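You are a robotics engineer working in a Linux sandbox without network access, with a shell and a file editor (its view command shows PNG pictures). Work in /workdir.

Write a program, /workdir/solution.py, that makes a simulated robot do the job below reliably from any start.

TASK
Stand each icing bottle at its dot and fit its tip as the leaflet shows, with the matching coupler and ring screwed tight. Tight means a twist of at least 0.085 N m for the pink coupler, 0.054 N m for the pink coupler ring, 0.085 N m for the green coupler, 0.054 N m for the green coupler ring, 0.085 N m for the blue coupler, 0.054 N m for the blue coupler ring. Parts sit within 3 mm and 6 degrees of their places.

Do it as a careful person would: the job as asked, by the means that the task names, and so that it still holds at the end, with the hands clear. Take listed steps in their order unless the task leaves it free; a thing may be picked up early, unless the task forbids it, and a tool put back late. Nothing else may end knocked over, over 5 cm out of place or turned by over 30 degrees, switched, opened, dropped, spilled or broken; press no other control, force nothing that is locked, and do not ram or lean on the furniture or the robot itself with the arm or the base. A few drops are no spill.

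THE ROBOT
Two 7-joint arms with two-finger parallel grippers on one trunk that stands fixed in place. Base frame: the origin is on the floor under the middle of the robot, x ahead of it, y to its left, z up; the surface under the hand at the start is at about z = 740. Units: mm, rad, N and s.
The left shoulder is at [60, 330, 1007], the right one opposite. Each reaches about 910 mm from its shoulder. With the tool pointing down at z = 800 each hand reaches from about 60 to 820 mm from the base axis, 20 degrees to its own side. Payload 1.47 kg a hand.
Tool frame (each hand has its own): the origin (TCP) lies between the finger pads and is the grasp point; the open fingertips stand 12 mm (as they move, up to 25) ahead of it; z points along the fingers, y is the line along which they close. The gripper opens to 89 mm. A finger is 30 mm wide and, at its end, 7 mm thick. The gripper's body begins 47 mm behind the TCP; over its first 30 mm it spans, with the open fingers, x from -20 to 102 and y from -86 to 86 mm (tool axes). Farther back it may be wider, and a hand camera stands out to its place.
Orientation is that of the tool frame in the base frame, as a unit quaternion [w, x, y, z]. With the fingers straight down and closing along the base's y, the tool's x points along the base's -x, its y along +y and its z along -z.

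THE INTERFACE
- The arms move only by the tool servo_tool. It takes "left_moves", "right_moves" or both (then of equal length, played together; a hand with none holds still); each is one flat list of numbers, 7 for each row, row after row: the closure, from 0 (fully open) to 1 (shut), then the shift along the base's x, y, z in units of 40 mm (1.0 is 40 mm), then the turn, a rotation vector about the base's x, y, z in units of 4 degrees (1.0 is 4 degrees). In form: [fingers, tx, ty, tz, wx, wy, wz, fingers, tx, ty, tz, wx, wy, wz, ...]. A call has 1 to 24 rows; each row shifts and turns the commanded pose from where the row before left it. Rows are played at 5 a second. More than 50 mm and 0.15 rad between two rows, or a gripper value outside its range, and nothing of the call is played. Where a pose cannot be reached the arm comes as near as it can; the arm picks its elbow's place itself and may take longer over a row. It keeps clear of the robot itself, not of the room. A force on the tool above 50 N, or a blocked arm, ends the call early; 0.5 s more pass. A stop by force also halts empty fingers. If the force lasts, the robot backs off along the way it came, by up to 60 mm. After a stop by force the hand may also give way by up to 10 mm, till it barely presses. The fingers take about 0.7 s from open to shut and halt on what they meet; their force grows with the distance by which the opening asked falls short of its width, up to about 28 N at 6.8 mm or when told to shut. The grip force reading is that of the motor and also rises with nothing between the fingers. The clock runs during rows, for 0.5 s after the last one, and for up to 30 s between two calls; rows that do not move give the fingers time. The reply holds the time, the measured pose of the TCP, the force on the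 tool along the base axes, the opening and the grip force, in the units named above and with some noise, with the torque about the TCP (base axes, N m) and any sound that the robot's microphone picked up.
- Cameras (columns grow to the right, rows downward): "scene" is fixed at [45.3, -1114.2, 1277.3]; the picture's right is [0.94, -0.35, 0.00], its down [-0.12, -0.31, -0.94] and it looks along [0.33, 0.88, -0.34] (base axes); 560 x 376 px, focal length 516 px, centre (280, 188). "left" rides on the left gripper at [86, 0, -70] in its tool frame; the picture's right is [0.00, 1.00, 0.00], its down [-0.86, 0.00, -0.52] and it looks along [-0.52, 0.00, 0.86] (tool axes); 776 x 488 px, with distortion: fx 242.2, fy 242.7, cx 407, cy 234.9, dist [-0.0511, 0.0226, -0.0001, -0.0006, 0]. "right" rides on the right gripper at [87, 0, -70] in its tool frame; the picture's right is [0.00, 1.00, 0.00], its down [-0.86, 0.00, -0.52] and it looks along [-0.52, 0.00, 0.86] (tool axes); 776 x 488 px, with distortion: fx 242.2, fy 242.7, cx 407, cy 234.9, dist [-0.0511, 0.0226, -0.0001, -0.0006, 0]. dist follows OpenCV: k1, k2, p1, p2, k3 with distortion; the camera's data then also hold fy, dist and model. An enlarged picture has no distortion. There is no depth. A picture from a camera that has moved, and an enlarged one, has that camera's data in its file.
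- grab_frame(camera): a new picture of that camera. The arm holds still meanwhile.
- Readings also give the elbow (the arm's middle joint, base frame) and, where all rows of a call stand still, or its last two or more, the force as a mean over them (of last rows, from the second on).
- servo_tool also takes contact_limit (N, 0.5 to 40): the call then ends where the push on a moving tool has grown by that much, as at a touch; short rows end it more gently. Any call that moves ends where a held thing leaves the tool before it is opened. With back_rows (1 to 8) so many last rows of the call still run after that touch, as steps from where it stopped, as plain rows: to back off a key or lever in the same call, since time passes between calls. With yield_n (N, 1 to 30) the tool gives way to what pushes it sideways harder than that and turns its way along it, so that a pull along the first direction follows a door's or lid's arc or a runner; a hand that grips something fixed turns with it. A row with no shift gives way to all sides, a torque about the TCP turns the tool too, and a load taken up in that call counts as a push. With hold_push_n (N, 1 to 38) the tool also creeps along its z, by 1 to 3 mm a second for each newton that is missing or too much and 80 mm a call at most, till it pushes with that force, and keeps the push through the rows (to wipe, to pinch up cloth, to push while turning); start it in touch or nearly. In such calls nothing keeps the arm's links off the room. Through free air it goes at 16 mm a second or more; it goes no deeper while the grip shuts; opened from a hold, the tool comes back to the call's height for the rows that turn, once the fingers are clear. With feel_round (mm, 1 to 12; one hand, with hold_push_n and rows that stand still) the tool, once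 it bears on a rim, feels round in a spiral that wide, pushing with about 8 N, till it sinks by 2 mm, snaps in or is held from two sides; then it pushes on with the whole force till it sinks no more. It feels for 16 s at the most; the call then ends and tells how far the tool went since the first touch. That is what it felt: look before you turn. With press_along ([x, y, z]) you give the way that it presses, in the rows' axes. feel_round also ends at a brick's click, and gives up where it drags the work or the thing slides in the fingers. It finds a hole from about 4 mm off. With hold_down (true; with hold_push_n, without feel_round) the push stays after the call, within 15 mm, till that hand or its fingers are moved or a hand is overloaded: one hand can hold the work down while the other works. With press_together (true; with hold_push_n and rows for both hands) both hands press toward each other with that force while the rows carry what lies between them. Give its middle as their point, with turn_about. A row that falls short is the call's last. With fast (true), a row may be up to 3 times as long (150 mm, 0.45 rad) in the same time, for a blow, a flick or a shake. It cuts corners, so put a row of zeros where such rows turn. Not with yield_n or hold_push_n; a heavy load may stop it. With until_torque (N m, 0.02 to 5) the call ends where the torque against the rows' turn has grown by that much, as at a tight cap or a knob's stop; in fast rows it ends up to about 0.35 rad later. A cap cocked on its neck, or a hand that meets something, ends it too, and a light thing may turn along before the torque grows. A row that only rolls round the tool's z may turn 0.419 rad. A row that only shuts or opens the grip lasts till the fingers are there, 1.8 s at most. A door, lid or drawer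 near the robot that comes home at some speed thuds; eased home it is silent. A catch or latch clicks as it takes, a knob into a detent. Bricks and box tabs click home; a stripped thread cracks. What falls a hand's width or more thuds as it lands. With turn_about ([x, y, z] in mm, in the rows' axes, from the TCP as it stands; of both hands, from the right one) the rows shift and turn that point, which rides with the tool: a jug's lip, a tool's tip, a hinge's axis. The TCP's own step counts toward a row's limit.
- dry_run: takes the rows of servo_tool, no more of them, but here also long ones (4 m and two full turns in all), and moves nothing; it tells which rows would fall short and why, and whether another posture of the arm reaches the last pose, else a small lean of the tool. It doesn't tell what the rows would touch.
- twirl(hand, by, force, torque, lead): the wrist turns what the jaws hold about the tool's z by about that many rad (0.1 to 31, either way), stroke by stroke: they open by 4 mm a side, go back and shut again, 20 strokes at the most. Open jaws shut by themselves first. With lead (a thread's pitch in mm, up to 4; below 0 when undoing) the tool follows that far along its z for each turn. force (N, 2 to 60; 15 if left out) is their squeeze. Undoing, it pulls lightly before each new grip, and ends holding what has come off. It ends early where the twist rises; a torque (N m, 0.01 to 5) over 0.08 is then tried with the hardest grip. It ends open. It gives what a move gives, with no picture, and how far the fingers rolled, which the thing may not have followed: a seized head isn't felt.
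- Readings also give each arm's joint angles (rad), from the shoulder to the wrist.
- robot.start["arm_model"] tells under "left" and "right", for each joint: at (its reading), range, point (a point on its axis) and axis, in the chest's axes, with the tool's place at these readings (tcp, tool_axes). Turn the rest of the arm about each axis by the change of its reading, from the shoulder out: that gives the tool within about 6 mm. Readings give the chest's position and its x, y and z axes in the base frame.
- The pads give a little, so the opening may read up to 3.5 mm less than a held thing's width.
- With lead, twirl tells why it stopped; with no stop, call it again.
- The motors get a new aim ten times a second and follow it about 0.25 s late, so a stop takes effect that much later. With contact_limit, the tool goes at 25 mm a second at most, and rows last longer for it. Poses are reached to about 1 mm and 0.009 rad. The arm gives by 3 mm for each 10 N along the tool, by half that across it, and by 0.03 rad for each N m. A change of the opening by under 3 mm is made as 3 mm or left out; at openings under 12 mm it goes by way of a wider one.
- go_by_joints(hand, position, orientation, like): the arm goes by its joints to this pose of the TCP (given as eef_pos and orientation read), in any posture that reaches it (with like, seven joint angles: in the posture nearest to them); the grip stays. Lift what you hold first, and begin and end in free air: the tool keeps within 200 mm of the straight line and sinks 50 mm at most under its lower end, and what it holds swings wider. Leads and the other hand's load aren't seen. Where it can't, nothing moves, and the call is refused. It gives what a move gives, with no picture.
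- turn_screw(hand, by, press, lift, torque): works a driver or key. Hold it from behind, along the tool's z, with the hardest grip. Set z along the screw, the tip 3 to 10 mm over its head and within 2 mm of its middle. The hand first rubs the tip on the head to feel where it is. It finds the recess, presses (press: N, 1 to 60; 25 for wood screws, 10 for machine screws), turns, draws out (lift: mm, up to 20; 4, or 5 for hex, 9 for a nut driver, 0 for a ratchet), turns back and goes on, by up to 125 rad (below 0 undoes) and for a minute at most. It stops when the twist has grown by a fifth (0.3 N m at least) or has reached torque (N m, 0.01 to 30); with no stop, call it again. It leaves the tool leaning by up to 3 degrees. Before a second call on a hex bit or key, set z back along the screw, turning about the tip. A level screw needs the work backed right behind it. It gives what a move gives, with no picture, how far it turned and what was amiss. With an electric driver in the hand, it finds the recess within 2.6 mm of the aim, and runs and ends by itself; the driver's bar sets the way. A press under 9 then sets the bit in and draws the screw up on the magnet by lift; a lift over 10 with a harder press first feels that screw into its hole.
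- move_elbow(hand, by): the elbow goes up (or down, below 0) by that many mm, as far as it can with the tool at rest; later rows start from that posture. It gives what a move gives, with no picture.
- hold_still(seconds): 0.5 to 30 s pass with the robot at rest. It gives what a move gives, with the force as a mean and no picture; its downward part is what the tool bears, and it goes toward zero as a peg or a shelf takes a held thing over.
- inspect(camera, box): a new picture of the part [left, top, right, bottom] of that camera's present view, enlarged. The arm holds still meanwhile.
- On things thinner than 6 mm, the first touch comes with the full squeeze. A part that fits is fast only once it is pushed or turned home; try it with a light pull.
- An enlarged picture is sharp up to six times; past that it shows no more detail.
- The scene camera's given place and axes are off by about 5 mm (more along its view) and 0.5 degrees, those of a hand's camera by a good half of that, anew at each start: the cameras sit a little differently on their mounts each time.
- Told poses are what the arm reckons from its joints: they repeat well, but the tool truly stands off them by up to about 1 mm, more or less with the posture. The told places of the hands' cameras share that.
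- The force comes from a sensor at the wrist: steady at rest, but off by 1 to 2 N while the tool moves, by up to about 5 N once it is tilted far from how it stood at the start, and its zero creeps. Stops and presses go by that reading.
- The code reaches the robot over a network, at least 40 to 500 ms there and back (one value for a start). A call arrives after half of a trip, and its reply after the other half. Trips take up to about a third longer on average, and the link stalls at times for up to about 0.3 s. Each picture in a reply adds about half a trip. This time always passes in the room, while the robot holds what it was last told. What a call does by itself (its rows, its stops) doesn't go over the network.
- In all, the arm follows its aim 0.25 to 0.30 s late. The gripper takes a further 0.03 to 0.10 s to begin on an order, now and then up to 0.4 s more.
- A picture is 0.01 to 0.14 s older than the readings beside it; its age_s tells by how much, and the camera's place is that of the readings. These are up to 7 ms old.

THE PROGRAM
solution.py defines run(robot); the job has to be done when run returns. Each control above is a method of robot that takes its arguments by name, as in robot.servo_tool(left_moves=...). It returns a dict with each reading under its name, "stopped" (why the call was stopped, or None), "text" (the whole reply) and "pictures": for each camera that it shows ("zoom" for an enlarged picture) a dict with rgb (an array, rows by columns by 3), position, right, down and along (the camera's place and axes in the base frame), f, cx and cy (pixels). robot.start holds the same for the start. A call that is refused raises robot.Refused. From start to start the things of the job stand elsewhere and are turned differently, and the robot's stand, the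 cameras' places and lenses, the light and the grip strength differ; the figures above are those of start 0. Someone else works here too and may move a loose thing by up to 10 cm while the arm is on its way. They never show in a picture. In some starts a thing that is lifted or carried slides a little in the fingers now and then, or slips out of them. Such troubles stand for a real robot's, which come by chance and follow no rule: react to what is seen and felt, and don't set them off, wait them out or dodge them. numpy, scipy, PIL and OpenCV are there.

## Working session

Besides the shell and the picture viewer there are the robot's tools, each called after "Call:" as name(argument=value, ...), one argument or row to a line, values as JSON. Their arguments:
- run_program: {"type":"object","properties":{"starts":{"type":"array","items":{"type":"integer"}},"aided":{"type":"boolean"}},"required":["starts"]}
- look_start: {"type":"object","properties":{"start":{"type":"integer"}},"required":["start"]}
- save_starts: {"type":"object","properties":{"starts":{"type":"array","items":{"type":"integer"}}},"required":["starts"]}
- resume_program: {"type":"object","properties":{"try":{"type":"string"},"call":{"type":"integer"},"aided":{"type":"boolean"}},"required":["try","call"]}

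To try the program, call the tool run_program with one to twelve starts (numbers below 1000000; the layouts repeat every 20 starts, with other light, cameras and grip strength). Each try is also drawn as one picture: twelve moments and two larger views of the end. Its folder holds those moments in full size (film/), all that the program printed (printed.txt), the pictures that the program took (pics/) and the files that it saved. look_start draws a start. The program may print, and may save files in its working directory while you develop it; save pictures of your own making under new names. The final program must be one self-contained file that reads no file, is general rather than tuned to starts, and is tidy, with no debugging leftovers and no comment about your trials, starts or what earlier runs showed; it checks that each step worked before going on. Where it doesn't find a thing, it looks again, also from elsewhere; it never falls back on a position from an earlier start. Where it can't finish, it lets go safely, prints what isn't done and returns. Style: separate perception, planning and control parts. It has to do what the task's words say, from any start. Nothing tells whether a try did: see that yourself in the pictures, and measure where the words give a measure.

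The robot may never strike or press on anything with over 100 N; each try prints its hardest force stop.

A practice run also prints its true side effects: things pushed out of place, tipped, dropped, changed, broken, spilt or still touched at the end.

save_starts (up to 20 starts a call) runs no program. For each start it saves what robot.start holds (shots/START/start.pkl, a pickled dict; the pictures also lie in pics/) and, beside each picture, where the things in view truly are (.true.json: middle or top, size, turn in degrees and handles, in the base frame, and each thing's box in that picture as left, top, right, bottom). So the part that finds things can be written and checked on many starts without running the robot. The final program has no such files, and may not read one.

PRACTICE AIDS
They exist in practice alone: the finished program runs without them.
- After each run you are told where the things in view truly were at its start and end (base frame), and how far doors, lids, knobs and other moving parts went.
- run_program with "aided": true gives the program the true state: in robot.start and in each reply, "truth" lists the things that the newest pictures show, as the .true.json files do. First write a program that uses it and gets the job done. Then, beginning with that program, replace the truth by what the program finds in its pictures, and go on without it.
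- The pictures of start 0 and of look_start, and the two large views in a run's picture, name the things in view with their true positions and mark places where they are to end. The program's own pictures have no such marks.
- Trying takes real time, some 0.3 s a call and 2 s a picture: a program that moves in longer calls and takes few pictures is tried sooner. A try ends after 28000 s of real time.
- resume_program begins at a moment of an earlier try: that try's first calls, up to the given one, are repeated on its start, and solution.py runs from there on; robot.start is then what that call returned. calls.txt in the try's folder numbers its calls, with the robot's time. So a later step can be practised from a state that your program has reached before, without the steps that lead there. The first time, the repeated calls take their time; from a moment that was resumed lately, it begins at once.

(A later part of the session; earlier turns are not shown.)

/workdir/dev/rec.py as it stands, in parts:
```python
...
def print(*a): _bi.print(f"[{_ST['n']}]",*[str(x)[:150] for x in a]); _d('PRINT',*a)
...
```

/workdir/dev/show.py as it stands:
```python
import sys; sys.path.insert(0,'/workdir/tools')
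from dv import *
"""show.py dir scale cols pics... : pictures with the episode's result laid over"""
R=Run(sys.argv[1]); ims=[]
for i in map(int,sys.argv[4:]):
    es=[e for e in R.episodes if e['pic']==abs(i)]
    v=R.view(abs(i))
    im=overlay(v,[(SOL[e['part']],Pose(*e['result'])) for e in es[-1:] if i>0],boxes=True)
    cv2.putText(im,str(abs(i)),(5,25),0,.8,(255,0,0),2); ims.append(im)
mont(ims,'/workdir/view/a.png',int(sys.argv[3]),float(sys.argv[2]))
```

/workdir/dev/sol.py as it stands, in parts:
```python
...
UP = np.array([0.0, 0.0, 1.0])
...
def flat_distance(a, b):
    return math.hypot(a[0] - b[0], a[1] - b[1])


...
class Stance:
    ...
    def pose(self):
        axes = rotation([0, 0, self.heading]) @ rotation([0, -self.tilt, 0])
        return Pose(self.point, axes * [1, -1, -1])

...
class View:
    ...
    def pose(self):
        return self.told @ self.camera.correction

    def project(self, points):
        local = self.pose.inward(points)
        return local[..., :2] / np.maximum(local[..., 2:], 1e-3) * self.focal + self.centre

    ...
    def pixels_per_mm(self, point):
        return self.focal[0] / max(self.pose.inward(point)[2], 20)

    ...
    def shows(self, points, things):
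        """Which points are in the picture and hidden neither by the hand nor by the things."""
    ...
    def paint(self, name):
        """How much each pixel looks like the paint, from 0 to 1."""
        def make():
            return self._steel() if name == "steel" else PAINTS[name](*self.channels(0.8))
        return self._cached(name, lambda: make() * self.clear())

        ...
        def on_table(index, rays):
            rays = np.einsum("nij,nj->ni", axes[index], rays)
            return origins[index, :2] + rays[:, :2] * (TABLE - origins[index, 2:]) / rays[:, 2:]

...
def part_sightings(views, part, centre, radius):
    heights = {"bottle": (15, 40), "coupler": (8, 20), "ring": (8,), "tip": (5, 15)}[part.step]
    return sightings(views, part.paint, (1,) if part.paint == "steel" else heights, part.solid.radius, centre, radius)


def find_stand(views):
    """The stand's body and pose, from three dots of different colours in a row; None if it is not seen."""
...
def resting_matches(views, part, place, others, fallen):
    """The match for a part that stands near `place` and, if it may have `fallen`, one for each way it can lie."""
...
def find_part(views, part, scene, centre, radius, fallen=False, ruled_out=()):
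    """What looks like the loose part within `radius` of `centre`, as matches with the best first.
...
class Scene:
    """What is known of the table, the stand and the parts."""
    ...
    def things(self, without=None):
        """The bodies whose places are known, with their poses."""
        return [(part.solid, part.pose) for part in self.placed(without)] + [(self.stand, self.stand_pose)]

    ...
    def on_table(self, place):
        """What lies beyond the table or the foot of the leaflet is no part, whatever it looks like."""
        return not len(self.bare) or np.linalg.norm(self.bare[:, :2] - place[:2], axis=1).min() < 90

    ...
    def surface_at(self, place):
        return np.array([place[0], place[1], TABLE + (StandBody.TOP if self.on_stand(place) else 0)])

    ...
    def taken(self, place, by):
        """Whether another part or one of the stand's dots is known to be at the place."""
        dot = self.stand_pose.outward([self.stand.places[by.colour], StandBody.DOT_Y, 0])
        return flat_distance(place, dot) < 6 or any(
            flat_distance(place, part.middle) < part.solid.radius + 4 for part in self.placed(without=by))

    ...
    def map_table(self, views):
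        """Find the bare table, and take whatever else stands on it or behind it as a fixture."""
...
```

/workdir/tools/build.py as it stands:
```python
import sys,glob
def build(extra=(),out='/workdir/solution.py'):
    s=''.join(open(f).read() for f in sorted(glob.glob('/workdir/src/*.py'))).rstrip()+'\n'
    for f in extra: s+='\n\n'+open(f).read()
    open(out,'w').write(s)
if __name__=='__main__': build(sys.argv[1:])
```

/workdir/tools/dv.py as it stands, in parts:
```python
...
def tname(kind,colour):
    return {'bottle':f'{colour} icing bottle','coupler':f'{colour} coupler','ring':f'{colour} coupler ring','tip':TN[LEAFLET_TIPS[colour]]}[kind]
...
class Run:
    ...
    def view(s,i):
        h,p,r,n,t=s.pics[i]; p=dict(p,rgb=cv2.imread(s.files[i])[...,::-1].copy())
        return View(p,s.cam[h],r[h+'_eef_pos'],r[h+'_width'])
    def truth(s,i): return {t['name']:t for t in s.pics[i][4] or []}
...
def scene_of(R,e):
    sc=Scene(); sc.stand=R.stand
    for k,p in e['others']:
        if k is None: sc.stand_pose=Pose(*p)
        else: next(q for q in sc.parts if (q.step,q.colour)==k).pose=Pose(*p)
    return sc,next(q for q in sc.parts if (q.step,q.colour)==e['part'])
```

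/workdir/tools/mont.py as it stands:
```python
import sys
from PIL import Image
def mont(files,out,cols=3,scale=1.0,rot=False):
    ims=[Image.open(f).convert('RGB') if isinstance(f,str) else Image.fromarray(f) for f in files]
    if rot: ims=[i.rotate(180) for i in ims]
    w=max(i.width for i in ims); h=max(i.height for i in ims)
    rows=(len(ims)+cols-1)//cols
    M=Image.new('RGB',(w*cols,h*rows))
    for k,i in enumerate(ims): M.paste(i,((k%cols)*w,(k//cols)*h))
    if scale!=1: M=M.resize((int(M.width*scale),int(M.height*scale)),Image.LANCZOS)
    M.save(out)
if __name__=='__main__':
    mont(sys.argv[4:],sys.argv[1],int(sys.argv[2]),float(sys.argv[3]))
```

```bash
cd /workdir; cat src/30_views.py src/32_fit.py; sed -n 40,100p tools/dv.py
```

```text
# ======================================================================================
# Perception: pictures, camera calibration and the fitting of models to pictures
# ======================================================================================

WOOD_CHROMA = np.array([0.24, 0.44], np.float32)


def ramp(value, low, high):
    return np.clip((value - low) / (high - low), 0, 1)


PAINTS = {  # how much a pixel looks like each paint, from log(R/G), log(G/B) and brightness
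    "pink": lambda a, b, light: ramp(a, 0.3, 0.45) * ramp(a - b, 0.25, 0.5),
    "green": lambda a, b, light: ramp(-a, 0.0, 0.2) * ramp(b, 0.25, 0.45),
    "blue": lambda a, b, light: ramp(-a - b, 0.05, 0.3) * ramp(-b, -0.15, 0.0) * ramp(-a, -0.05, 0.05),
    "gold": lambda a, b, light: ramp(b, 0.66, 0.9) * ramp(a, 0.15, 0.28) * ramp(0.2 * b - a, -0.36, -0.28),
    "copper": lambda a, b, light: ramp(a - 0.2 * b, 0.29, 0.38) * ramp(b - a, -0.15, 0.0),
    "white": lambda a, b, light: ramp(-np.abs(b - 0.05), -0.3, -0.2) * ramp(-np.abs(a - 0.05), -0.25, -0.15),
    "wood": lambda a, b, light: ramp(-np.abs(a - 0.27), -0.25, -0.2) * ramp(b, 0.2, 0.26) * ramp(light, 3.6, 3.8),
}


def camera_pose(picture):
    u, _, vt = np.linalg.svd(np.column_stack([picture["right"], picture["down"], picture["along"]]))
    return Pose(picture["position"], u @ vt)


class Camera:
    """A hand camera: its told mount, the correction to that mount, and its colour cast."""

    def __init__(self, picture, hand):
        self.mount = hand.inverse() @ camera_pose(picture)
        self.correction = Pose()
        self.cast = np.zeros(2, np.float32)
        self.size = np.array(picture["rgb"].shape[1::-1])
        self.focal = np.array([picture["f"], picture["fy"]])
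        self.centre = np.array([picture["cx"], picture["cy"]]) - 0.5
        self.distortion = np.array(picture["dist"], float)
        self.matrix = np.array([[self.focal[0], 0, self.centre[0]], [0, self.focal[1], self.centre[1]], [0, 0, 1]])
        self.straighten = cv2.initUndistortRectifyMap(self.matrix, self.distortion, None, self.matrix,
                                                      tuple(self.size), cv2.CV_32FC1)

    def box_around(self, hand, points):
        """The part of the picture, taken from this pose of the hand, that holds the points."""
        local = (hand @ self.mount @ self.correction).inward(points)
        local[:, 2] = np.maximum(local[:, 2], 20)
        pixels = cv2.projectPoints(local, np.zeros(3), np.zeros(3), self.matrix, self.distortion)[0][:, 0]
        half = self.size / 2 * np.clip(np.max(np.ptp(pixels, axis=0) / self.size), 1 / 5, 0.98)
        middle = np.clip((pixels.min(0) + pixels.max(0)) / 2, half + 1, self.size - half - 1)
        return [int(v) for v in (*(middle - half), *(middle + half))]


class View:
    """One picture of a hand camera, as a pinhole picture with a known pose."""

    def __init__(self, picture, camera, tcp, width):
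        self.camera = camera
        self.hand = Pose(tcp, camera_pose(picture).axes @ camera.mount.axes.T)
        self.told = self.hand @ camera.mount
        self.focal = np.array([picture["f"], picture.get("fy", picture["f"])])
        self.centre = np.array([picture["cx"], picture["cy"]]) - 0.5
        self.rgb = picture["rgb"]
        if "dist" in picture:
            self.rgb = cv2.remap(self.rgb, *camera.straighten, cv2.INTER_CUBIC, borderMode=cv2.BORDER_REPLICATE)
        self.size = np.array(self.rgb.shape[1::-1])
        self._fingers = hand_boxes(width)[:10]
        self._cache = {}

    @property
    def pose(self):
        return self.told @ self.camera.correction

    def project(self, points):
        local = self.pose.inward(points)
        return local[..., :2] / np.maximum(local[..., 2:], 1e-3) * self.focal + self.centre

    def rays(self, pixels):
        flat = (pixels - self.centre) / self.focal
        return np.concatenate([flat, np.ones_like(flat[..., :1])], -1)

    def pixels_per_mm(self, point):
        return self.focal[0] / max(self.pose.inward(point)[2], 20)

    def sample(self, image, points):
        pixels = np.clip(self.project(points), -10, 5000).astype(np.float32)
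        return cv2.remap(image, pixels, None, cv2.INTER_LINEAR)

    def behind_hand(self, points):
        eye = self.hand.inward(self.pose.origin)
        rays = (self.hand.inward(points) - eye)[:, None, None]
        crossings = (self._fingers - eye) / np.where(np.abs(rays) < 1e-6, 1e-6, rays)
        enter, leave = crossings.min(2).max(2), crossings.max(2).min(2)
        return ((enter < np.minimum(leave, 1)) & (leave > 0)).any(1)

    def shows(self, points, things):
        """Which points are in the picture and hidden neither by the hand nor by the things."""
        pixels = self.project(points)
        shown = np.all((pixels > 3) & (pixels < self.size - 4), axis=1) & ~self.behind_hand(points)
        for body, pose in things:
            if shown.any():
                shown[shown] = ~body.hides(pose.inward(points[shown]), pose.inward(self.pose.origin))
        return shown

    def _cached(self, key, make):
        if key not in self._cache:
            self._cache[key] = make()
        return self._cache[key]

    def clear(self):
        """A mask of the pixels that the hand does not cover."""
        def make():
            pixels = np.stack(np.meshgrid(*(np.arange(3, n, 6.0) for n in self.size)), -1)
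            covered = self.behind_hand(self.pose.outward(self.rays(pixels).reshape(-1, 3) * 500))
            covered = cv2.dilate(covered.reshape(pixels.shape[:2]).astype(np.float32), np.ones((3, 3)))
            return 1 - cv2.resize(covered, tuple(self.size), interpolation=cv2.INTER_NEAREST)
        return self._cached("clear", make)

    def channels(self, blur):
        """Log(R/G), log(G/B) and log brightness, smoothed by `blur` pixels."""
        red, green, blue = cv2.split(np.log(cv2.GaussianBlur(self.rgb.astype(np.float32), (0, 0), blur) + 6))
        return red - green - self.camera.cast[0], green - blue - self.camera.cast[1], (red + green + blue) / 3

    def paint(self, name):
        """How much each pixel looks like the paint, from 0 to 1."""
        def make():
            return self._steel() if name == "steel" else PAINTS[name](*self.channels(0.8))
        return self._cached(name, lambda: make() * self.clear())

    def _steel(self):
        """Steel mirrors the table; only its level faces show, as narrow patches greyer than the wood."""
        scale = self.focal[0] / (self.pose.origin[2] - TABLE)
        a, b, _ = self.channels(max(0.7, 0.4 * scale))
        around = cv2.morphologyEx(b, cv2.MORPH_CLOSE, np.ones((2 * round(7 * scale) + 1,) * 2))
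        neutral = cv2.erode(ramp(-np.abs(a - 0.17), -0.3, -0.2), np.ones((5, 5)))
        return ramp(around - b, 0.06, 0.2) * ramp(around, 0.25, 0.35) * ramp(-around, -0.9, -0.75) * neutral

    def contrast(self, blur):
        """The products (xx, xy, yy) of the gradients, scaled so that any clear edge peaks near 1."""
        def make():
            tensor = 0
            for channel, weight in zip(self.channels(blur), (1.5, 1.0, 0.7)):
                dx, dy = (cv2.Scharr(channel, -1, *order, scale=weight * blur / 12.8) for order in ((1, 0), (0, 1)))
                tensor = tensor + cv2.merge([dx * dx, dx * dy, dy * dy])
            strongest = cv2.dilate(tensor[..., 0] + tensor[..., 2], np.ones((2 * round(blur * 1.2) + 1,) * 2))
            return tensor / (strongest + 0.08 ** 2)[..., None]
        return self._cached(blur, make)


def level_colours(camera, views):
    """Set the camera's colour cast so that the table top has its usual colour."""
    camera.cast = np.zeros(2, np.float32)
    chroma = []
    for view in views:
        a, b, light = (channel[::4, ::4] for channel in view.channels(1.0))
        wooden = (a > 0.05) & (a < 0.6) & (b > 0.24) & (b < 1) & (light > 4) & (view.clear()[::4, ::4] > 0)
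        chroma.append(np.column_stack([a[wooden], b[wooden]]))
    camera.cast = (np.median(np.concatenate(chroma), axis=0) - WOOD_CHROMA).astype(np.float32)


def level_grid(low, high, spacing, z):
    x, y = np.meshgrid(np.arange(low[0], high[0], spacing), np.arange(low[1], high[1], spacing), indexing="ij")
    return np.dstack([x, y, np.full(x.shape, z)])


def grain_matches(views, reach):
    """Patches of the table's grain found in two views: the views, both rays and a weight matrix."""
    middle = np.mean([view.pose.origin for view in views], axis=0)
    grid = level_grid(middle - 420, middle + 420, 1.0, TABLE)
    half, margin, tops = 22, 60, []
    for view in views:
        grain = view.sample(view.channels(0.6)[2], grid)
        steep = np.linalg.norm(grid - view.pose.origin, axis=2) < 1.7 * (view.pose.origin[2] - TABLE)
        usable = ((view.sample(view.paint("wood"), grid) > 0.3) & steep).astype(np.uint8)
        tops.append((cv2.GaussianBlur(grain, (0, 0), 1.0) - cv2.GaussianBlur(grain, (0, 0), 5),
                     cv2.erode(cv2.medianBlur(usable, 5), np.ones((57, 57)), borderValue=0)))
    matches = []
    for (i, (first, first_usable)), (j, (second, second_usable)) in itertools.combinations(enumerate(tops), 2):
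        cells = np.argwhere((first_usable & second_usable)[margin:-margin:30, margin:-margin:30]) * 30 + margin
        for x, y in cells:
            wide = half + reach
            scores = cv2.matchTemplate(second[x - wide:x + wide + 1, y - wide:y + wide + 1],
                                       first[x - half:x + half + 1, y - half:y + half + 1], cv2.TM_CCOEFF_NORMED)
            _, best, _, (v, u) = cv2.minMaxLoc(scores)
            if best < 0.6 or min(u, v) == 0 or max(u, v) == 2 * reach:
                continue
            s = scores[u - 1:u + 2, v - 1:v + 2].astype(float)
            twist = (s[2, 0] + s[0, 2] - s[2, 2] - s[0, 0]) / 4
            curve = np.array([[2 * s[1, 1] - s[0, 1] - s[2, 1], twist], [twist, 2 * s[1, 1] - s[1, 0] - s[1, 2]]])
            if np.linalg.eigvalsh(curve)[0] < 1e-3:
                continue
            shift = np.linalg.solve(curve, [(s[2, 1] - s[0, 1]) / 2, (s[1, 2] - s[1, 0]) / 2]) + [u - reach, v - reach]
            matches.append((i, j, views[i].rays(views[i].project(grid[x, y])),
                            views[j].rays(views[j].project(grid[x, y] + [*shift, 0])),
                            np.linalg.cholesky(curve / (1.02 - best)).T))
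    return matches


def calibrate(camera, views):
    """Correct the camera's mount so that all views agree on the grain of the table top."""
    told_axes = np.array([view.told.axes for view in views])
    told_origins = np.array([view.told.origin for view in views])
    scale = np.concatenate([[5] * 3, [0.01] * 3, np.tile([0.15] * 3 + [0.0006] * 3, len(views))])
    unknowns = np.zeros(len(scale))

    def misfit(values, first, second, first_rays, second_rays, weights):
        mount, play = (values * scale)[:6], (values * scale)[6:].reshape(-1, 6)
        axes = Rotation.from_rotvec(play[:, 3:]).as_matrix() @ told_axes @ rotation(mount[3:])
        origins = told_origins + told_axes @ mount[:3] + play[:, :3]

        def on_table(index, rays):
            rays = np.einsum("nij,nj->ni", axes[index], rays)
            return origins[index, :2] + rays[:, :2] * (TABLE - origins[index, 2:]) / rays[:, 2:]

        gaps = np.einsum("nij,nj->ni", weights, on_table(first, first_rays) - on_table(second, second_rays)) / 0.15
        return np.concatenate([0.5 * (np.sign(gaps) * np.sqrt(np.log1p(gaps ** 2))).ravel(), values])

    for reach in (16, 4):
        matches = grain_matches(views, reach)
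        if len(matches) < 20:
            return False
        columns = [np.array(column) for column in zip(*matches)]
        unknowns = least_squares(misfit, unknowns, args=columns, max_nfev=40).x
        camera.correction = Pose(unknowns[:3] * scale[:3], rotation(unknowns[3:6] * scale[3:6]))
    return True


@dataclass
class Match:
    """A body laid over pictures, with the shares of its edges and of its paint that they bear out."""
    pose: Pose
    edges: float = 0.0
    paint: float = 0.0
    seen: float = 0.0

    @property
    def score(self):
        return self.edges + self.paint

    @property
    def painted(self):
        return self.paint > 0.65 and self.seen > 0.5


def edge_probes(view, body, pose, others):
    """The body's visible edge points with their normals and lengths in the picture."""
    middles, spans = body.edges(pose.inward(view.pose.origin))
    middles, spans = pose.outward(middles), spans @ pose.axes.T
    shown = view.shows(middles, [(body, pose), *others])
    middles, spans = middles[shown], spans[shown]
    along = view.project(middles + spans / 2) - view.project(middles - spans / 2)
    lengths = np.linalg.norm(along, axis=1) + 1e-9
    return middles, along[:, ::-1] * [1, -1] / lengths[:, None], lengths


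def edge_strength(tensors, normals):
    x, y = normals[..., 0], normals[..., 1]
    return tensors[..., 0] * x * x + 2 * tensors[..., 1] * x * y + tensors[..., 2] * y * y


def blur_for(pixels):
    return 0.8 * 2 ** int(np.clip(round(math.log2(pixels / 0.8)), 0, 3))


def best_shift(views, body, pose, shifts, coarseness, others):
    """Try the body at each shift from the pose and return the best match."""
    edges, paint, length, area, seen = np.zeros(len(shifts)), np.zeros(len(shifts)), 1e-9, 1e-9, 0.0
    for view in views:
        points, paints = body.faces(pose.inward(view.pose.origin), pose.axes[2])
        points = pose.outward(points)
        shown = view.shows(points, [(body, pose), *others])
        if shown.mean() < body.GLIMPSE:
            continue
        scale = view.pixels_per_mm(pose.origin)
        for name in set(paints[shown]):
            paint += scale * view.sample(view.paint(name), points[shown & (paints == name)] + shifts[:, None]).sum(1)
        area += scale * shown.sum()
        seen += shown.mean()
        points, normals, lengths = edge_probes(view, body, pose, others)
        if len(points):
            tensors = view.sample(view.contrast(blur_for(coarseness * scale)), points + shifts[:, None])
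            edges += edge_strength(tensors, normals) @ lengths
            length += lengths.sum()
    best = int(np.argmax(edges / length + paint / area))
    return Match(pose.shifted(shifts[best]), edges[best] / length, paint[best] / area, seen)


def sweep(views, body, poses, axes, reach, others=()):
    """The best match among the poses, each shifted by up to `reach` along the given axes."""
    step = max(reach) / (6 if np.count_nonzero(reach) > 1 else 14)
    spans = [np.arange(-round(r / step), round(r / step) + 1) * step for r in reach]
    shifts = np.array(list(itertools.product(*spans))) @ axes.T
    return max((best_shift(views, body, pose, shifts, 0.6 * step, others) for pose in poses), key=lambda m: m.score)


def edge_gaps(view, points, normals, reach):
    """How far (pixels, along the normals) the nearest clear edges lie from the points, and their strength."""
    blur = blur_for(reach / 4)
    steps = np.linspace(-reach - 2 * blur, reach + 2 * blur, 33)
    pixels = view.project(points)[:, None] + normals[:, None] * steps[:, None]
    tensors = cv2.remap(view.contrast(blur), pixels.astype(np.float32), None, cv2.INTER_CUBIC)
    strength = edge_strength(tensors, normals[:, None])
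    before, here, after = strength[:, :-2], strength[:, 1:-1], strength[:, 2:]
    peaks = np.where((here > before) & (here >= after), here, 0) * np.exp(-(steps[1:-1] / (reach + blur)) ** 2)
    best = (np.arange(len(points)), np.argmax(peaks, axis=1))
    between = (after - before)[best] / np.maximum(2 * (2 * here - before - after)[best], 1e-6)
    return steps[1:-1][best[1]] + np.clip(between, -0.5, 0.5) * (steps[1] - steps[0]), peaks[best]


def refine(views, body, pose, frame, spread, others=(), reach=2.0):
    """Pull the body's edges onto those of the pictures.

    The body moves along and about the axes of `frame`; `spread` says for each of these six
    motions how far it may be expected to go.
    """
    spread, motion, start = np.array(spread, float), np.zeros(6), pose
    for window in reach * np.array([1, 0.8, 0.6, 0.4, 0.3, 0.2]):
        normal, pull = np.eye(6), -motion
        for view in views:
            points, normals, lengths = edge_probes(view, body, pose, others)
            if len(points) < 5:
                continue
            scale = view.pixels_per_mm(pose.origin)
            tolerance = max(window * scale, 1.2)
            gaps, strength = edge_gaps(view, points, normals, tolerance)
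            ways = np.concatenate([np.broadcast_to(frame.axes.T[:, None], (3, len(points), 3)),
                                   np.cross(frame.axes.T[:, None], points - frame.origin)])
            slopes = np.sum((view.project(points + ways * 1e-3) - view.project(points)) * normals, -1).T * 1e3 * spread
            weights = strength / (1 + (2 * gaps / tolerance) ** 2) * lengths / (6 * scale * (0.3 + 0.1 * scale) ** 2)
            normal += slopes.T @ (slopes * weights[:, None])
            pull = pull + slopes.T @ (gaps * weights)
        motion = motion + np.linalg.solve(normal, pull)
        pose = frame @ Pose(motion[:3] * spread[:3], rotation(motion[3:] * spread[3:])) @ frame.inverse() @ start
    return best_shift(views, body, pose, np.zeros((1, 3)), 0.3, others)

            pickle.dump({s:(c.correction.origin,c.correction.axes) for s,c in cams.items()},open(cf,'wb'))
    return S,cams,V,T
class Run:
    def __init__(s,d):
        import os
        s.d=d; L=pickle.load(open(d+'/log.pkl','rb')); s.__dict__.update(L); S=s.start
        s.cam={h:Camera(S['pictures'][h],tool_pose(S,h)) for h in ('left','right')}
        for h,(c,cast) in s.cams.items(): s.cam[h].correction=Pose(*c); s.cam[h].cast=cast
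        files=sorted((f for f in glob.glob(d+'/pics/*.png')),key=lambda f:int(os.path.basename(f).split('_')[0]))
        s.files=files; s.pics={}; last=S; n=0
        for name,k,e in s.log:
            if isinstance(e,str): continue
            n+=1
            if 'left_eef_pos' in e: last=e
            for c,p in e['pictures'].items(): s.pics[p['index']]=(k['camera'],p,last,n,e.get('truth'))
        s.files=files[len(files)-len(s.pics):]
        s.stand=StandBody(s.colours) if s.colours else None
    def recalibrate(s):
        for h,c in s.cam.items():
            c.correction=Pose(); calibrate(c,[s.view(i) for i in range(12) if s.pics[i][0]==h])
    def view(s,i):
        h,p,r,n,t=s.pics[i]; p=dict(p,rgb=cv2.imread(s.files[i])[...,::-1].copy())
        return View(p,s.cam[h],r[h+'_eef_pos'],r[h+'_width'])
    def truth(s,i): return {t['name']:t for t in s.pics[i][4] or []}
    def episode(s,e):
        part=Part(*e['part']); others=[(SOL[k] if k else s.stand,Pose(*p)) for k,p in e['others']]
        return s.view(e['pic']),part,Pose(*e['pose']),others
def scene_of(R,e):
    sc=Scene(); sc.stand=R.stand
    for k,p in e['others']:
        if k is None: sc.stand_pose=Pose(*p)
        else: next(q for q in sc.parts if (q.step,q.colour)==k).pose=Pose(*p)
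    return sc,next(q for q in sc.parts if (q.step,q.colour)==e['part'])
```

```bash
cd /workdir; cat > dev/t67.py <<'E'
import sys; sys.path.insert(0,'/workdir/tools')
from dv import *
R=Run(sys.argv[1]); step,colour=sys.argv[2:4]
views=[R.view(i) for i in range(12)]
T={}
for i in range(12): T.update(R.truth(i))
t=T[tname(step,colour)]; print(t['centre'],{h:(c.cast,c.correction.origin) for h,c in R.cam.items()})
sc=Scene(); sc.stand,sc.stand_pose=find_stand(views)
for part in sc.parts:
    if (part.step,part.colour)==(step,colour): break
    m=find_part(views,part,sc,sc.stand_pose.origin,560); part.pose=m[0].pose if m else None
print('stand',sc.stand_pose.origin,flat_distance(sc.stand_pose.origin,t['centre']))
pl=part_sightings(views,part,sc.stand_pose.origin,560)
for p in pl[:10]:
    ms=list(resting_matches(views,part,sc.surface_at(p),sc.things(without=part),False))
    print(p,sc.taken(p,part),[(m.pose.origin,round(m.edges,2),round(m.paint,2),round(m.seen,2)) for m in ms])
ims=[]
c=np.array(t['centre'],float)
for i,v in enumerate(views):
    if v.shows(c[None],())[0]:
        x,y=v.project(c).astype(int); h=int(max(25,part.solid.height*v.pixels_per_mm(c)))
        im=cv2.copyMakeBorder(v.rgb,h,h,h,h,0)[y:y+2*h,x:x+2*h]; pm=cv2.copyMakeBorder((v.paint(part.paint)*255).astype('u1'),h,h,h,h,0)[y:y+2*h,x:x+2*h]
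        ims.append(np.vstack([cv2.resize(im,(200,200)),cv2.resize(np.dstack([pm]*3),(200,200))])); print(i,np.linalg.norm(v.pose.origin-c).round(),end='; ')
cv2.imwrite('view/a.png',np.hstack(ims[:8])[...,::-1])
E
python dev/t67.py runs/039_start617 bottle blue
```

```text
[452.0, 80.0, 787.0] {'left': (array([0.05, 0.02], dtype=float32), array([0.62, 3.46, 0.86])), 'right': (array([ 0.02, -0.  ], dtype=float32), array([-1.57,  0.98,  4.47]))}
stand [ 497.26 -135.04  740.  ] 219.747928318046
[307.   239.96] False [(array([287.51, 239.61, 740.  ]), np.float64(0.15), np.float64(0.46), np.float64(2.58))]
[ 685.   -225.04] False [(array([ 680.24, -238.23,  740.  ]), np.float64(0.19), np.float64(0.44), np.float64(2.81))]
[ 331.   -234.04] False [(array([ 310.74, -237.06,  740.  ]), np.float64(0.11), np.float64(0.42), np.float64(3.03))]
[451.    80.96] False [(array([452.23,  80.41, 740.  ]), np.float64(0.64), np.float64(0.65), np.float64(3.62))]
[ 466.   -219.04] True [(array([ 472.09, -208.28,  776.  ]), np.float64(0.16), np.float64(0.42), np.float64(3.59))]
[ 709.   -405.04] False [(array([ 723.79, -384.81,  740.  ]), np.float64(0.13), np.float64(0.2), np.float64(2.39))]
[ 970.   -354.04] False [(array([ 957.39, -356.39,  740.  ]), np.float64(0.3), np.float64(0.19), np.float64(0.88))]
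[814.   -45.04] False [(array([834.85, -57.1 , 740.  ]), np.float64(0.08), np.float64(0.3), np.float64(3.39))]
[796.    17.96] False [(array([799.71,  38.25, 740.  ]), np.float64(0.11), np.float64(0.18), np.float64(3.42))]
[ 802.   -156.04] False [(array([ 814.81, -146.44,  740.  ]), np.float64(0.1), np.float64(0.35), np.float64(2.83))]
0 418.0; 1 511.0; 2 413.0; 6 310.0; 7 215.0; 8 227.0; 9 324.0; 10 376.0; 11 288.0; 
```

View /workdir/view/a.png

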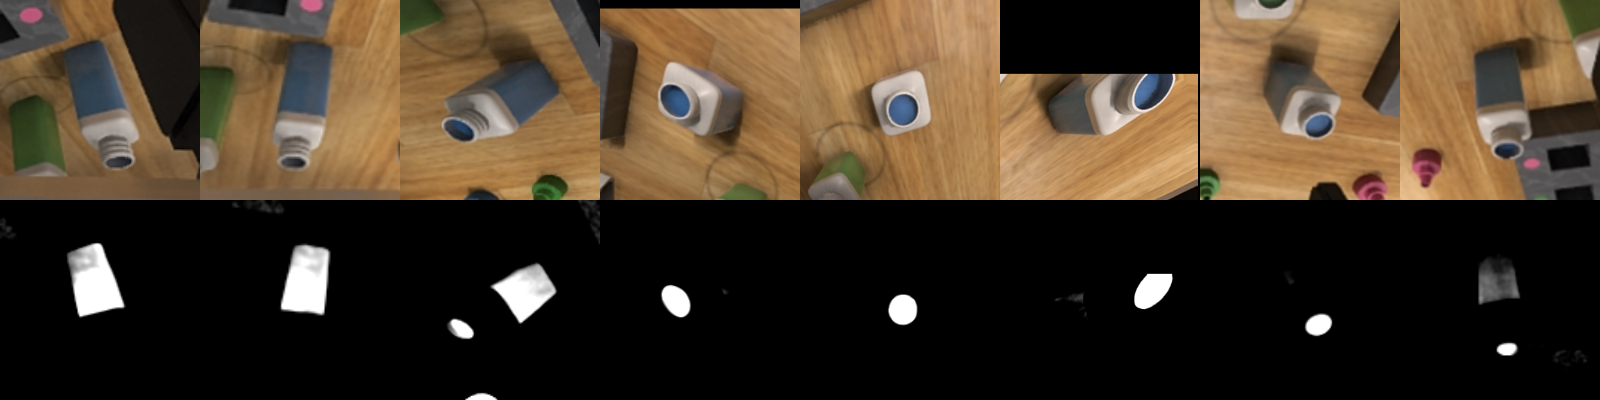

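```bash
cd /workdir; python dev/t67.py runs/039_start615 tip blue; grep -nE "steel" runs/039_start615/detail.txt | cut -c1-200 | head -40
```

```text
[535.0, -88.0, 757.0] {'left': (array([0.04, 0.03], dtype=float32), array([ 0.74,  0.72, -1.54])), 'right': (array([0.03, 0.02], dtype=float32), array([ 0.51, -0.5 ,  1.19]))}
stand [515.17  69.59 740.  ] 158.82930339592926
[ 184.   -101.41] False [(array([180.1 , -95.73, 740.  ]), np.float64(0.21), np.float64(0.48), np.float64(2.73))]
[190.   258.59] False [(array([186.17, 250.79, 740.  ]), np.float64(0.2), np.float64(0.26), np.float64(2.95))]
[ 238.   -188.41] False [(array([ 236.71, -184.92,  740.  ]), np.float64(0.23), np.float64(0.39), np.float64(2.38))]
[196.   -23.41] False [(array([200.08, -25.24, 740.  ]), np.float64(0.25), np.float64(0.43), np.float64(2.57))]
[ 187.   -137.41] False [(array([ 195.96, -141.47,  740.  ]), np.float64(0.23), np.float64(0.36), np.float64(2.66))]
[532.   -95.41] False [(array([532.81, -89.96, 740.  ]), np.float64(0.41), np.float64(0.79), np.float64(2.65))]
[202.   285.59] False [(array([200.56, 287.98, 740.  ]), np.float64(0.23), np.float64(0.23), np.float64(2.44))]
[238.    18.59] False [(array([238.35,   8.48, 740.  ]), np.float64(0.22), np.float64(0.32), np.float64(2.62))]
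[196.   216.59] False [(array([194.08, 210.79, 740.  ]), np.float64(0.22), np.float64(0.36), np.float64(2.68))]
[ 184.   -215.41] False [(array([ 196.  , -221.61,  740.  ]), np.float64(0.24), np.float64(0.3), np.float64(2.65))]
0 359.0; 1 257.0; 3 329.0; 4 392.0; 5 330.0; 6 463.0; 7 538.0; 8 431.0; 11 444.0; 2:[26 40s] survey wall 680.0 pink bottle:1 green bottle:0 blue bottle:0 pink coupler:1 green coupler:0 blue coupler:1 gold tip:2 copper tip:2 steel tip:MISSING pink ring:2 green ring:1 blue ring:2 cpu
75:[227 486s] match_near steel tip pic 55 e0.17 p0.42 s1.00 moved [ 6.1  0.5 -0. ] [-0.  -0.  -0.6] err [-12.7  -0.4   9.8] tilt 0
76:[227 486s] match_near steel tip pic 55 e0.14 p0.31 s0.64 moved [ 0.3 -0.  -0. ] [0. 0. 0.] err [-17.3   6.7   0. ] tilt 0
77:[227 486s] match_near steel tip pic 55 e0.19 p0.39 s1.00 moved [-0.2  0.2  0. ] [-0.  -0.  -0.3] err [-10.5  -2.9   9.8] tilt 0
78:[227 486s] match_near steel tip pic 55 e0.09 p0.20 s0.36 moved [ 2.6 -1.  -0. ] [0. 0. 0.] err [10.6 -6.9 -0. ] tilt 0
79:[227 486s] match_near steel tip pic 55 e0.10 p0.09 s0.57 moved [ 1.5 -1.6 -0. ] [0.  0.  0.9] err [15.3  4.3  9.7] tilt 0
80:[232 498s] match_near steel tip pic 57 e0.20 p0.00 s0.99 moved [-9.5 -1.   0. ] [-0.   0.  -2.5] err [57.1 57.6 10. ] tilt 0
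81:[232 498s] match_near steel tip pic 57 e0.21 p0.00 s0.28 moved [0.2 4.  0. ] [0. 0. 0.] err [51.4 67.   0.3] tilt 0
82:[232 498s] match_near steel tip pic 57 e0.35 p0.00 s0.86 moved [-0.2  0.6  0. ] [-0.   0.  -1.1] err [51.9 62.7 10.1] tilt 0
83:[232 498s] match_near steel tip pic 57 e0.06 p0.10 s0.65 moved [-0.5  0.8  0. ] [0. 0. 0.] err [81.1 86.   0.4] tilt 0
84:[232 498s] match_near steel tip pic 57 e0.23 p0.05 s1.00 moved [0.8 1.1 0. ] [ 0.  -0.   1.4] err [80.8 79.  10.1] tilt 0
85:[236 506s] match_near steel tip pic 59 e0.15 p0.00 s1.00 moved [-0.2  6.7  0. ] [ 0.  0. -1.] err [-343.4 -196.5    8.3] tilt 0
86:[236 506s] match_near steel tip pic 59 e0.15 p0.09 s0.64 moved [ 1.1 -0.2  0. ] [0. 0. 0.] err [-334.4 -213.1   -1.5] tilt 0
87:[236 506s] match_near steel tip pic 59 e0.28 p0.00 s1.00 moved [0.1 1.4 0. ] [ 0.   0.  -0.4] err [-332.6 -204.5    8.2] tilt 0
88:[236 506s] match_near steel tip pic 59 e0.16 p0.09 s0.64 moved [ 1.3 -0.2  0. ] [0. 0. 0.] err [-333.8 -213.2   -1.5] tilt 0
89:[236 506s] match_near steel tip pic 59 e0.10 p0.14 s1.00 moved [0.2 1.2 0. ] [ 0.   0.  -0.9] err [-324.  -214.3    8.2] tilt 0
90:[238 509s] match_near steel tip pic 60 e0.11 p0.40 s1.00 moved [ 7.  -4.7 -0. ] [-0.  -0.   0.7] err [-181.6 -249.3    8.1] tilt 0
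91:[238 509s] match_near steel tip pic 60 e0.17 p0.48 s0.65 moved [ 1.2 -0.9 -0. ] [0. 0. 0.] err [-183.8 -257.4   -1.7] tilt 0
92:[238 509s] match_near steel tip pic 60 e0.12 p0.66 s1.00 moved [ 2.  -1.1 -0. ] [ 0.  0. -1.] err [-177.9 -254.5    8. ] tilt 0
93:[238 509s] match_near steel tip pic 60 e0.25 p0.43 s0.65 moved [-0.8  0.6  0. ] [0. 0. 0.] err [-179.  -266.    -1.8] tilt 0
94:[238 509s] match_near steel tip pic 60 e0.15 p0.64 s1.00 moved [1.3 0.7 0. ] [ 0.   0.  -0.4] err [-178.3 -257.6    8. ] tilt 0
95:[243 523s] match_near steel tip pic 62 e0.16 p0.54 s1.00 moved [-7.7 -2.7 -0. ] [-0.  -0.   1.7] err [591.7 292.1  13.2] tilt 0
96:[243 523s] match_near steel tip pic 62 e0.19 p0.46 s0.63 moved [-2.3 -2.1 -0. ] [0. 0. 0.] err [583.2 293.6   3.4] tilt 0
97:[243 523s] match_near steel tip pic 62 e0.18 p0.91 s1.00 moved [-0.9  1.2  0. ] [-0. -0.  1.] err [584.5 295.2  13.2] tilt 0
98:[243 523s] match_near steel tip pic 62 e0.23 p0.85 s0.63 moved [-1.9  0.5 -0. ] [0. 0. 0.] err [577.7 291.7   3.4] tilt 0
99:[243 523s] match_near steel tip pic 62 e0.16 p0.99 s1.00 moved [0.7 0.6 0. ] [-0.  -0.   0.4] err [580.8 294.8  13.1] tilt 0
100:[245 526s] match_near steel tip pic 63 e0.09 p0.11 s1.00 moved [ 4.6 -0.7  0. ] [-0.  -0.   0.4] err [ 661.  -102.1   13. ] tilt 0
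101:[245 526s] match_near steel tip pic 63 e0.23 p0.59 s0.65 moved [-0.1  0.1 -0. ] [0. 0. 0.] err [ 655.  -106.5    3.1] tilt 0
102:[245 526s] match_near steel tip pic 63 e0.09 p0.36 s1.00 moved [-0.5  0.3 -0. ] [-0.  -0.   0.3] err [ 660.9 -101.7   13. ] tilt 0
103:[245 526s] match_near steel tip pic 63 e0.24 p0.56 s0.65 moved [-1.2  0.1 -0. ] [0. 0. 0.] err [ 654.7 -106.4    3.1] tilt 0
104:[245 526s] match_near steel tip pic 63 e0.11 p0.34 s1.00 moved [0.2 1.9 0. ] [ 0.   0.  -1.1] err [ 659.1 -116.7   12.8] tilt 0
105:[250 538s] match_near steel tip pic 65 e0.09 p0.00 s0.63 moved [ 3.  -1.9 -0. ] [0. 0. 0.] err [-120.  -282.9   -0.3] tilt 0
106:[250 538s] match_near steel tip pic 65 e0.12 p0.00 s0.63 moved [-0.4  1.5  0. ] [0. 0. 0.] err [-120.7 -281.3   -0.3] tilt 0
107:[250 538s] match_near steel tip pic 65 e0.13 p0.00 s1.00 moved [ 2.1 -0.9 -0. ] [-0.   0.  -1.9] err [-121.4 -267.9    9.4] tilt 0
108:[254 548s] match_near steel tip pic 67 e0.19 p0.00 s1.00 moved [3.9 8.6 0. ] [ 0.   0.  -1.8] err [285.3 -48.   10.2] tilt 0
109:[254 548s] match_near steel tip pic 67 e0.15 p0.00 s0.62 moved [-0.1  3.   0. ] [0. 0. 0.] err [279.3 -42.6   0.4] tilt 0
110:[254 548s] match_near steel tip pic 67 e0.20 p0.00 s1.00 moved [0.  2.8 0. ] [-0.  -0.   0.4] err [285.6 -40.5  10.2] tilt 0
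111:[259 561s] match_near steel tip pic 68 e0.12 p0.00 s1.00 moved [-1.7 -2.1 -0. ] [ 0.   0.  -0.4] err [356.2  55.7  11.1] tilt 0
112:[259 561s] match_near steel tip pic 68 e0.16 p0.00 s0.65 moved [1.3 1.5 0. ] [0. 0. 0.] err [364.3  50.3   1.4] tilt 0
113:[259 561s] match_near steel tip pic 68 e0.16 p0.00 s1.00 moved [0.4 3.1 0. ] [ 0.   0.  -0.3] err [366.6  51.3  11.1] tilt 0
```

View /workdir/view/a.png

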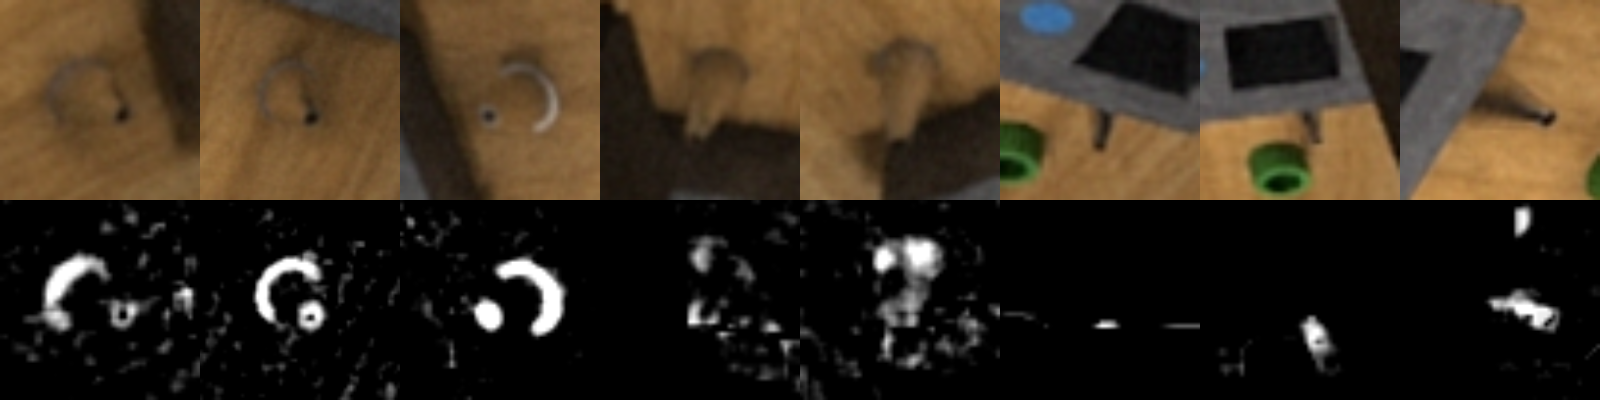

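```bash
cd /workdir; cat > dev/t68.py <<'E'
import sys; sys.path.insert(0,'/workdir/tools')
from dv import *
R=Run(sys.argv[1]); a,b=int(sys.argv[2]),int(sys.argv[3]); name=sys.argv[4]
views=[R.view(i) for i in range(12)]
e=next(e for e in R.episodes if e['call']>=a and tname(*e['part'])==name)
sc,part=scene_of(R,e); 
sc0=Scene(); sc0.stand,sc0.stand_pose=find_stand(views); sc0.map_table(views); sc.bare=sc0.bare; print('bare x',sc.bare[:,0].min(),sc.bare[:,0].max())
T={}
for i in range(12): T.update(R.truth(i))
c=np.array(T[name]['centre'],float)
for i,(h,p,r,n,t) in R.pics.items():
    if a<=n<=b and p['f']<250:
        v=R.view(i); pl=[q for q in part_sightings([v],part,c,1000) if sc.on_table(q) and not sc.taken(q,part)]
        rank=[k for k,q in enumerate(pl) if flat_distance(q,c)<18]
        s=''
        if rank:
            m=max(resting_matches([v],part,sc.surface_at(pl[rank[0]]),sc.things(without=part),True),key=lambda m:m.score); s=(round(m.edges,2),round(m.paint,2),round(m.seen,2),round(math.degrees(m.pose.lean)))
        print(i,n,h,v.hand.origin,'shown',v.shows(c[None]-UP*10,sc.things(without=part))[0],'dist',np.linalg.norm(v.pose.origin-c).round(),len(pl),rank,s)
E
python dev/t68.py runs/039_start615 220 345 "steel round tip"; grep -n "search steel" runs/039_start615/detail.txt
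```

```text
bare x 300.0 890.0
54 225 right [510.1  65.6 960. ] shown True dist 346.0 96 [] 
56 229 right [510.   65.2 990.5] shown False dist 381.0 70 [] 
58 234 right [509.2  66.6 990.7] shown True dist 318.0 86 [2] (np.float64(0.46), np.float64(0.98), np.float64(0.64), 0)
61 240 right [ 459.2 -229.2 1000.7] shown True dist 360.0 117 [6] (np.float64(0.19), np.float64(0.77), np.float64(1.0), 106)
64 248 right [ 477.8 -130.9  931.2] shown True dist 260.0 67 [2] (np.float64(0.37), np.float64(0.89), np.float64(0.66), 0)
66 252 right [ 448.8 -252.   901.5] shown False dist 241.0 73 [] 
69 263 right [ 479.1 -200.7  991.6] shown True dist 330.0 80 [1] (np.float64(0.44), np.float64(0.97), np.float64(0.65), 0)
72 272 right [ 459.3 -300.9  941.5] shown True dist 394.0 55 [6] (np.float64(0.16), np.float64(0.44), np.float64(0.77), 106)
75 282 right [ 429.9 -219.6  901.6] shown True dist 331.0 61 [3] (np.float64(0.46), np.float64(0.53), np.float64(0.68), 0)
78 294 left [459.3 228.6 999.6] shown False dist 443.0 95 [] 
79 296 left [478.9 128.1 929.6] shown False dist 290.0 64 [] 
81 300 left [449.  248.6 899. ] shown False dist 355.0 66 [] 
84 310 left [478.6 198.1 989.1] shown False dist 427.0 92 [] 
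87 321 left [459.6 298.7 938.7] shown False dist 537.0 62 [] 
88 323 left [429.4 219.8 897.8] shown False dist 462.0 57 [] 
90 328 left [515.2  70.1 963.1] shown True dist 326.0 94 [0] (np.float64(0.36), np.float64(0.68), np.float64(0.68), 0)
95 334 left [651.8 225.8 958.9] shown False dist 452.0 117 [16] (np.float64(0.35), np.float64(0.85), np.float64(0.77), 106)
96 336 left [651.6 225.6 989. ] shown False dist 517.0 94 [] 
98 340 left [651.1 226.5 989.9] shown False dist 395.0 87 [] 
100 344 left [460.1 230.7 999.7] shown False dist 444.0 107 [] 
196:[348 785s] search steel tip [535.1 -88.8 757. ] lean 0 truth [[535.0, -88.0, 757.0], 0] cpu 8.8
```

```bash
cd /workdir; python dev/show.py runs/039_start615 0.9 2 54 55; grep -nE "^\[(22[0-9]|33[0-9]|34[0-9]) " runs/039_start615/detail.txt | cut -c1-200 | sed -n '1,12p;$p'; grep -E "pic (91|92|93|94) " runs/039_start615/detail.txt | cut -c1-170 | head -30
```

```text
72:[220 478s] touch [525.0, 70.2, 881.3] [-1.0, 0.4, 1.1]
73:[223 481s] match_seated copper tip pic 53 e0.65 p0.65 s0.91 moved [ 0.1  0.4 -0.1] [-0.   0.  -2.7] err [-0.7  0.1 -0.1] tilt 0
74:[223 481s] advance copper tip done=True cpu 3.2
75:[227 486s] match_near steel tip pic 55 e0.17 p0.42 s1.00 moved [ 6.1  0.5 -0. ] [-0.  -0.  -0.6] err [-12.7  -0.4   9.8] tilt 0
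76:[227 486s] match_near steel tip pic 55 e0.14 p0.31 s0.64 moved [ 0.3 -0.  -0. ] [0. 0. 0.] err [-17.3   6.7   0. ] tilt 0
77:[227 486s] match_near steel tip pic 55 e0.19 p0.39 s1.00 moved [-0.2  0.2  0. ] [-0.  -0.  -0.3] err [-10.5  -2.9   9.8] tilt 0
78:[227 486s] match_near steel tip pic 55 e0.09 p0.20 s0.36 moved [ 2.6 -1.  -0. ] [0. 0. 0.] err [10.6 -6.9 -0. ] tilt 0
79:[227 486s] match_near steel tip pic 55 e0.10 p0.09 s0.57 moved [ 1.5 -1.6 -0. ] [0.  0.  0.9] err [15.3  4.3  9.7] tilt 0
172:[330 750s] match_seated copper tip pic 92 e0.63 p0.56 s0.91 moved [-0.2 -0.3 -2.2] [  -1.1    0.3 -174.6] err [ 0.7 -0.4 -2.2] tilt 0
173:[331 750s] match_seated blue coupler pic 93 e0.57 p1.00 s0.87 moved [-0.5  0.5 -1.9] [ 0. -0.  0.] err [ 0.8  0.8 -1.4] tilt 0
174:[332 750s] match_seated steel tip pic 94 e0.23 p0.00 s0.53 moved [0.  2.3 3.7] [ 0. -0.  0.] err [  -9.    75.9 -109.1] tilt 0
175:[332 750s] check_stand gold tip copper tip blue coupler steel tip cpu 0.8
196:[348 785s] search steel tip [535.1 -88.8 757. ] lean 0 truth [[535.0, -88.0, 757.0], 0] cpu 8.8
[329 750s] match_seated gold tip pic 91 e0.54 p0.89 s0.93 moved [-0.1 -1.4 -2. ] [ -0.1   0.  -10.3] err [ 1.  -1.1 -2. ] tilt 0
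[330 750s] match_seated copper tip pic 92 e0.63 p0.56 s0.91 moved [-0.2 -0.3 -2.2] [  -1.1    0.3 -174.6] err [ 0.7 -0.4 -2.2] tilt 0
[331 750s] match_seated blue coupler pic 93 e0.57 p1.00 s0.87 moved [-0.5  0.5 -1.9] [ 0. -0.  0.] err [ 0.8  0.8 -1.4] tilt 0
[332 750s] match_seated steel tip pic 94 e0.23 p0.00 s0.53 moved [0.  2.3 3.7] [ 0. -0.  0.] err [  -9.    75.9 -109.1] tilt 0
```

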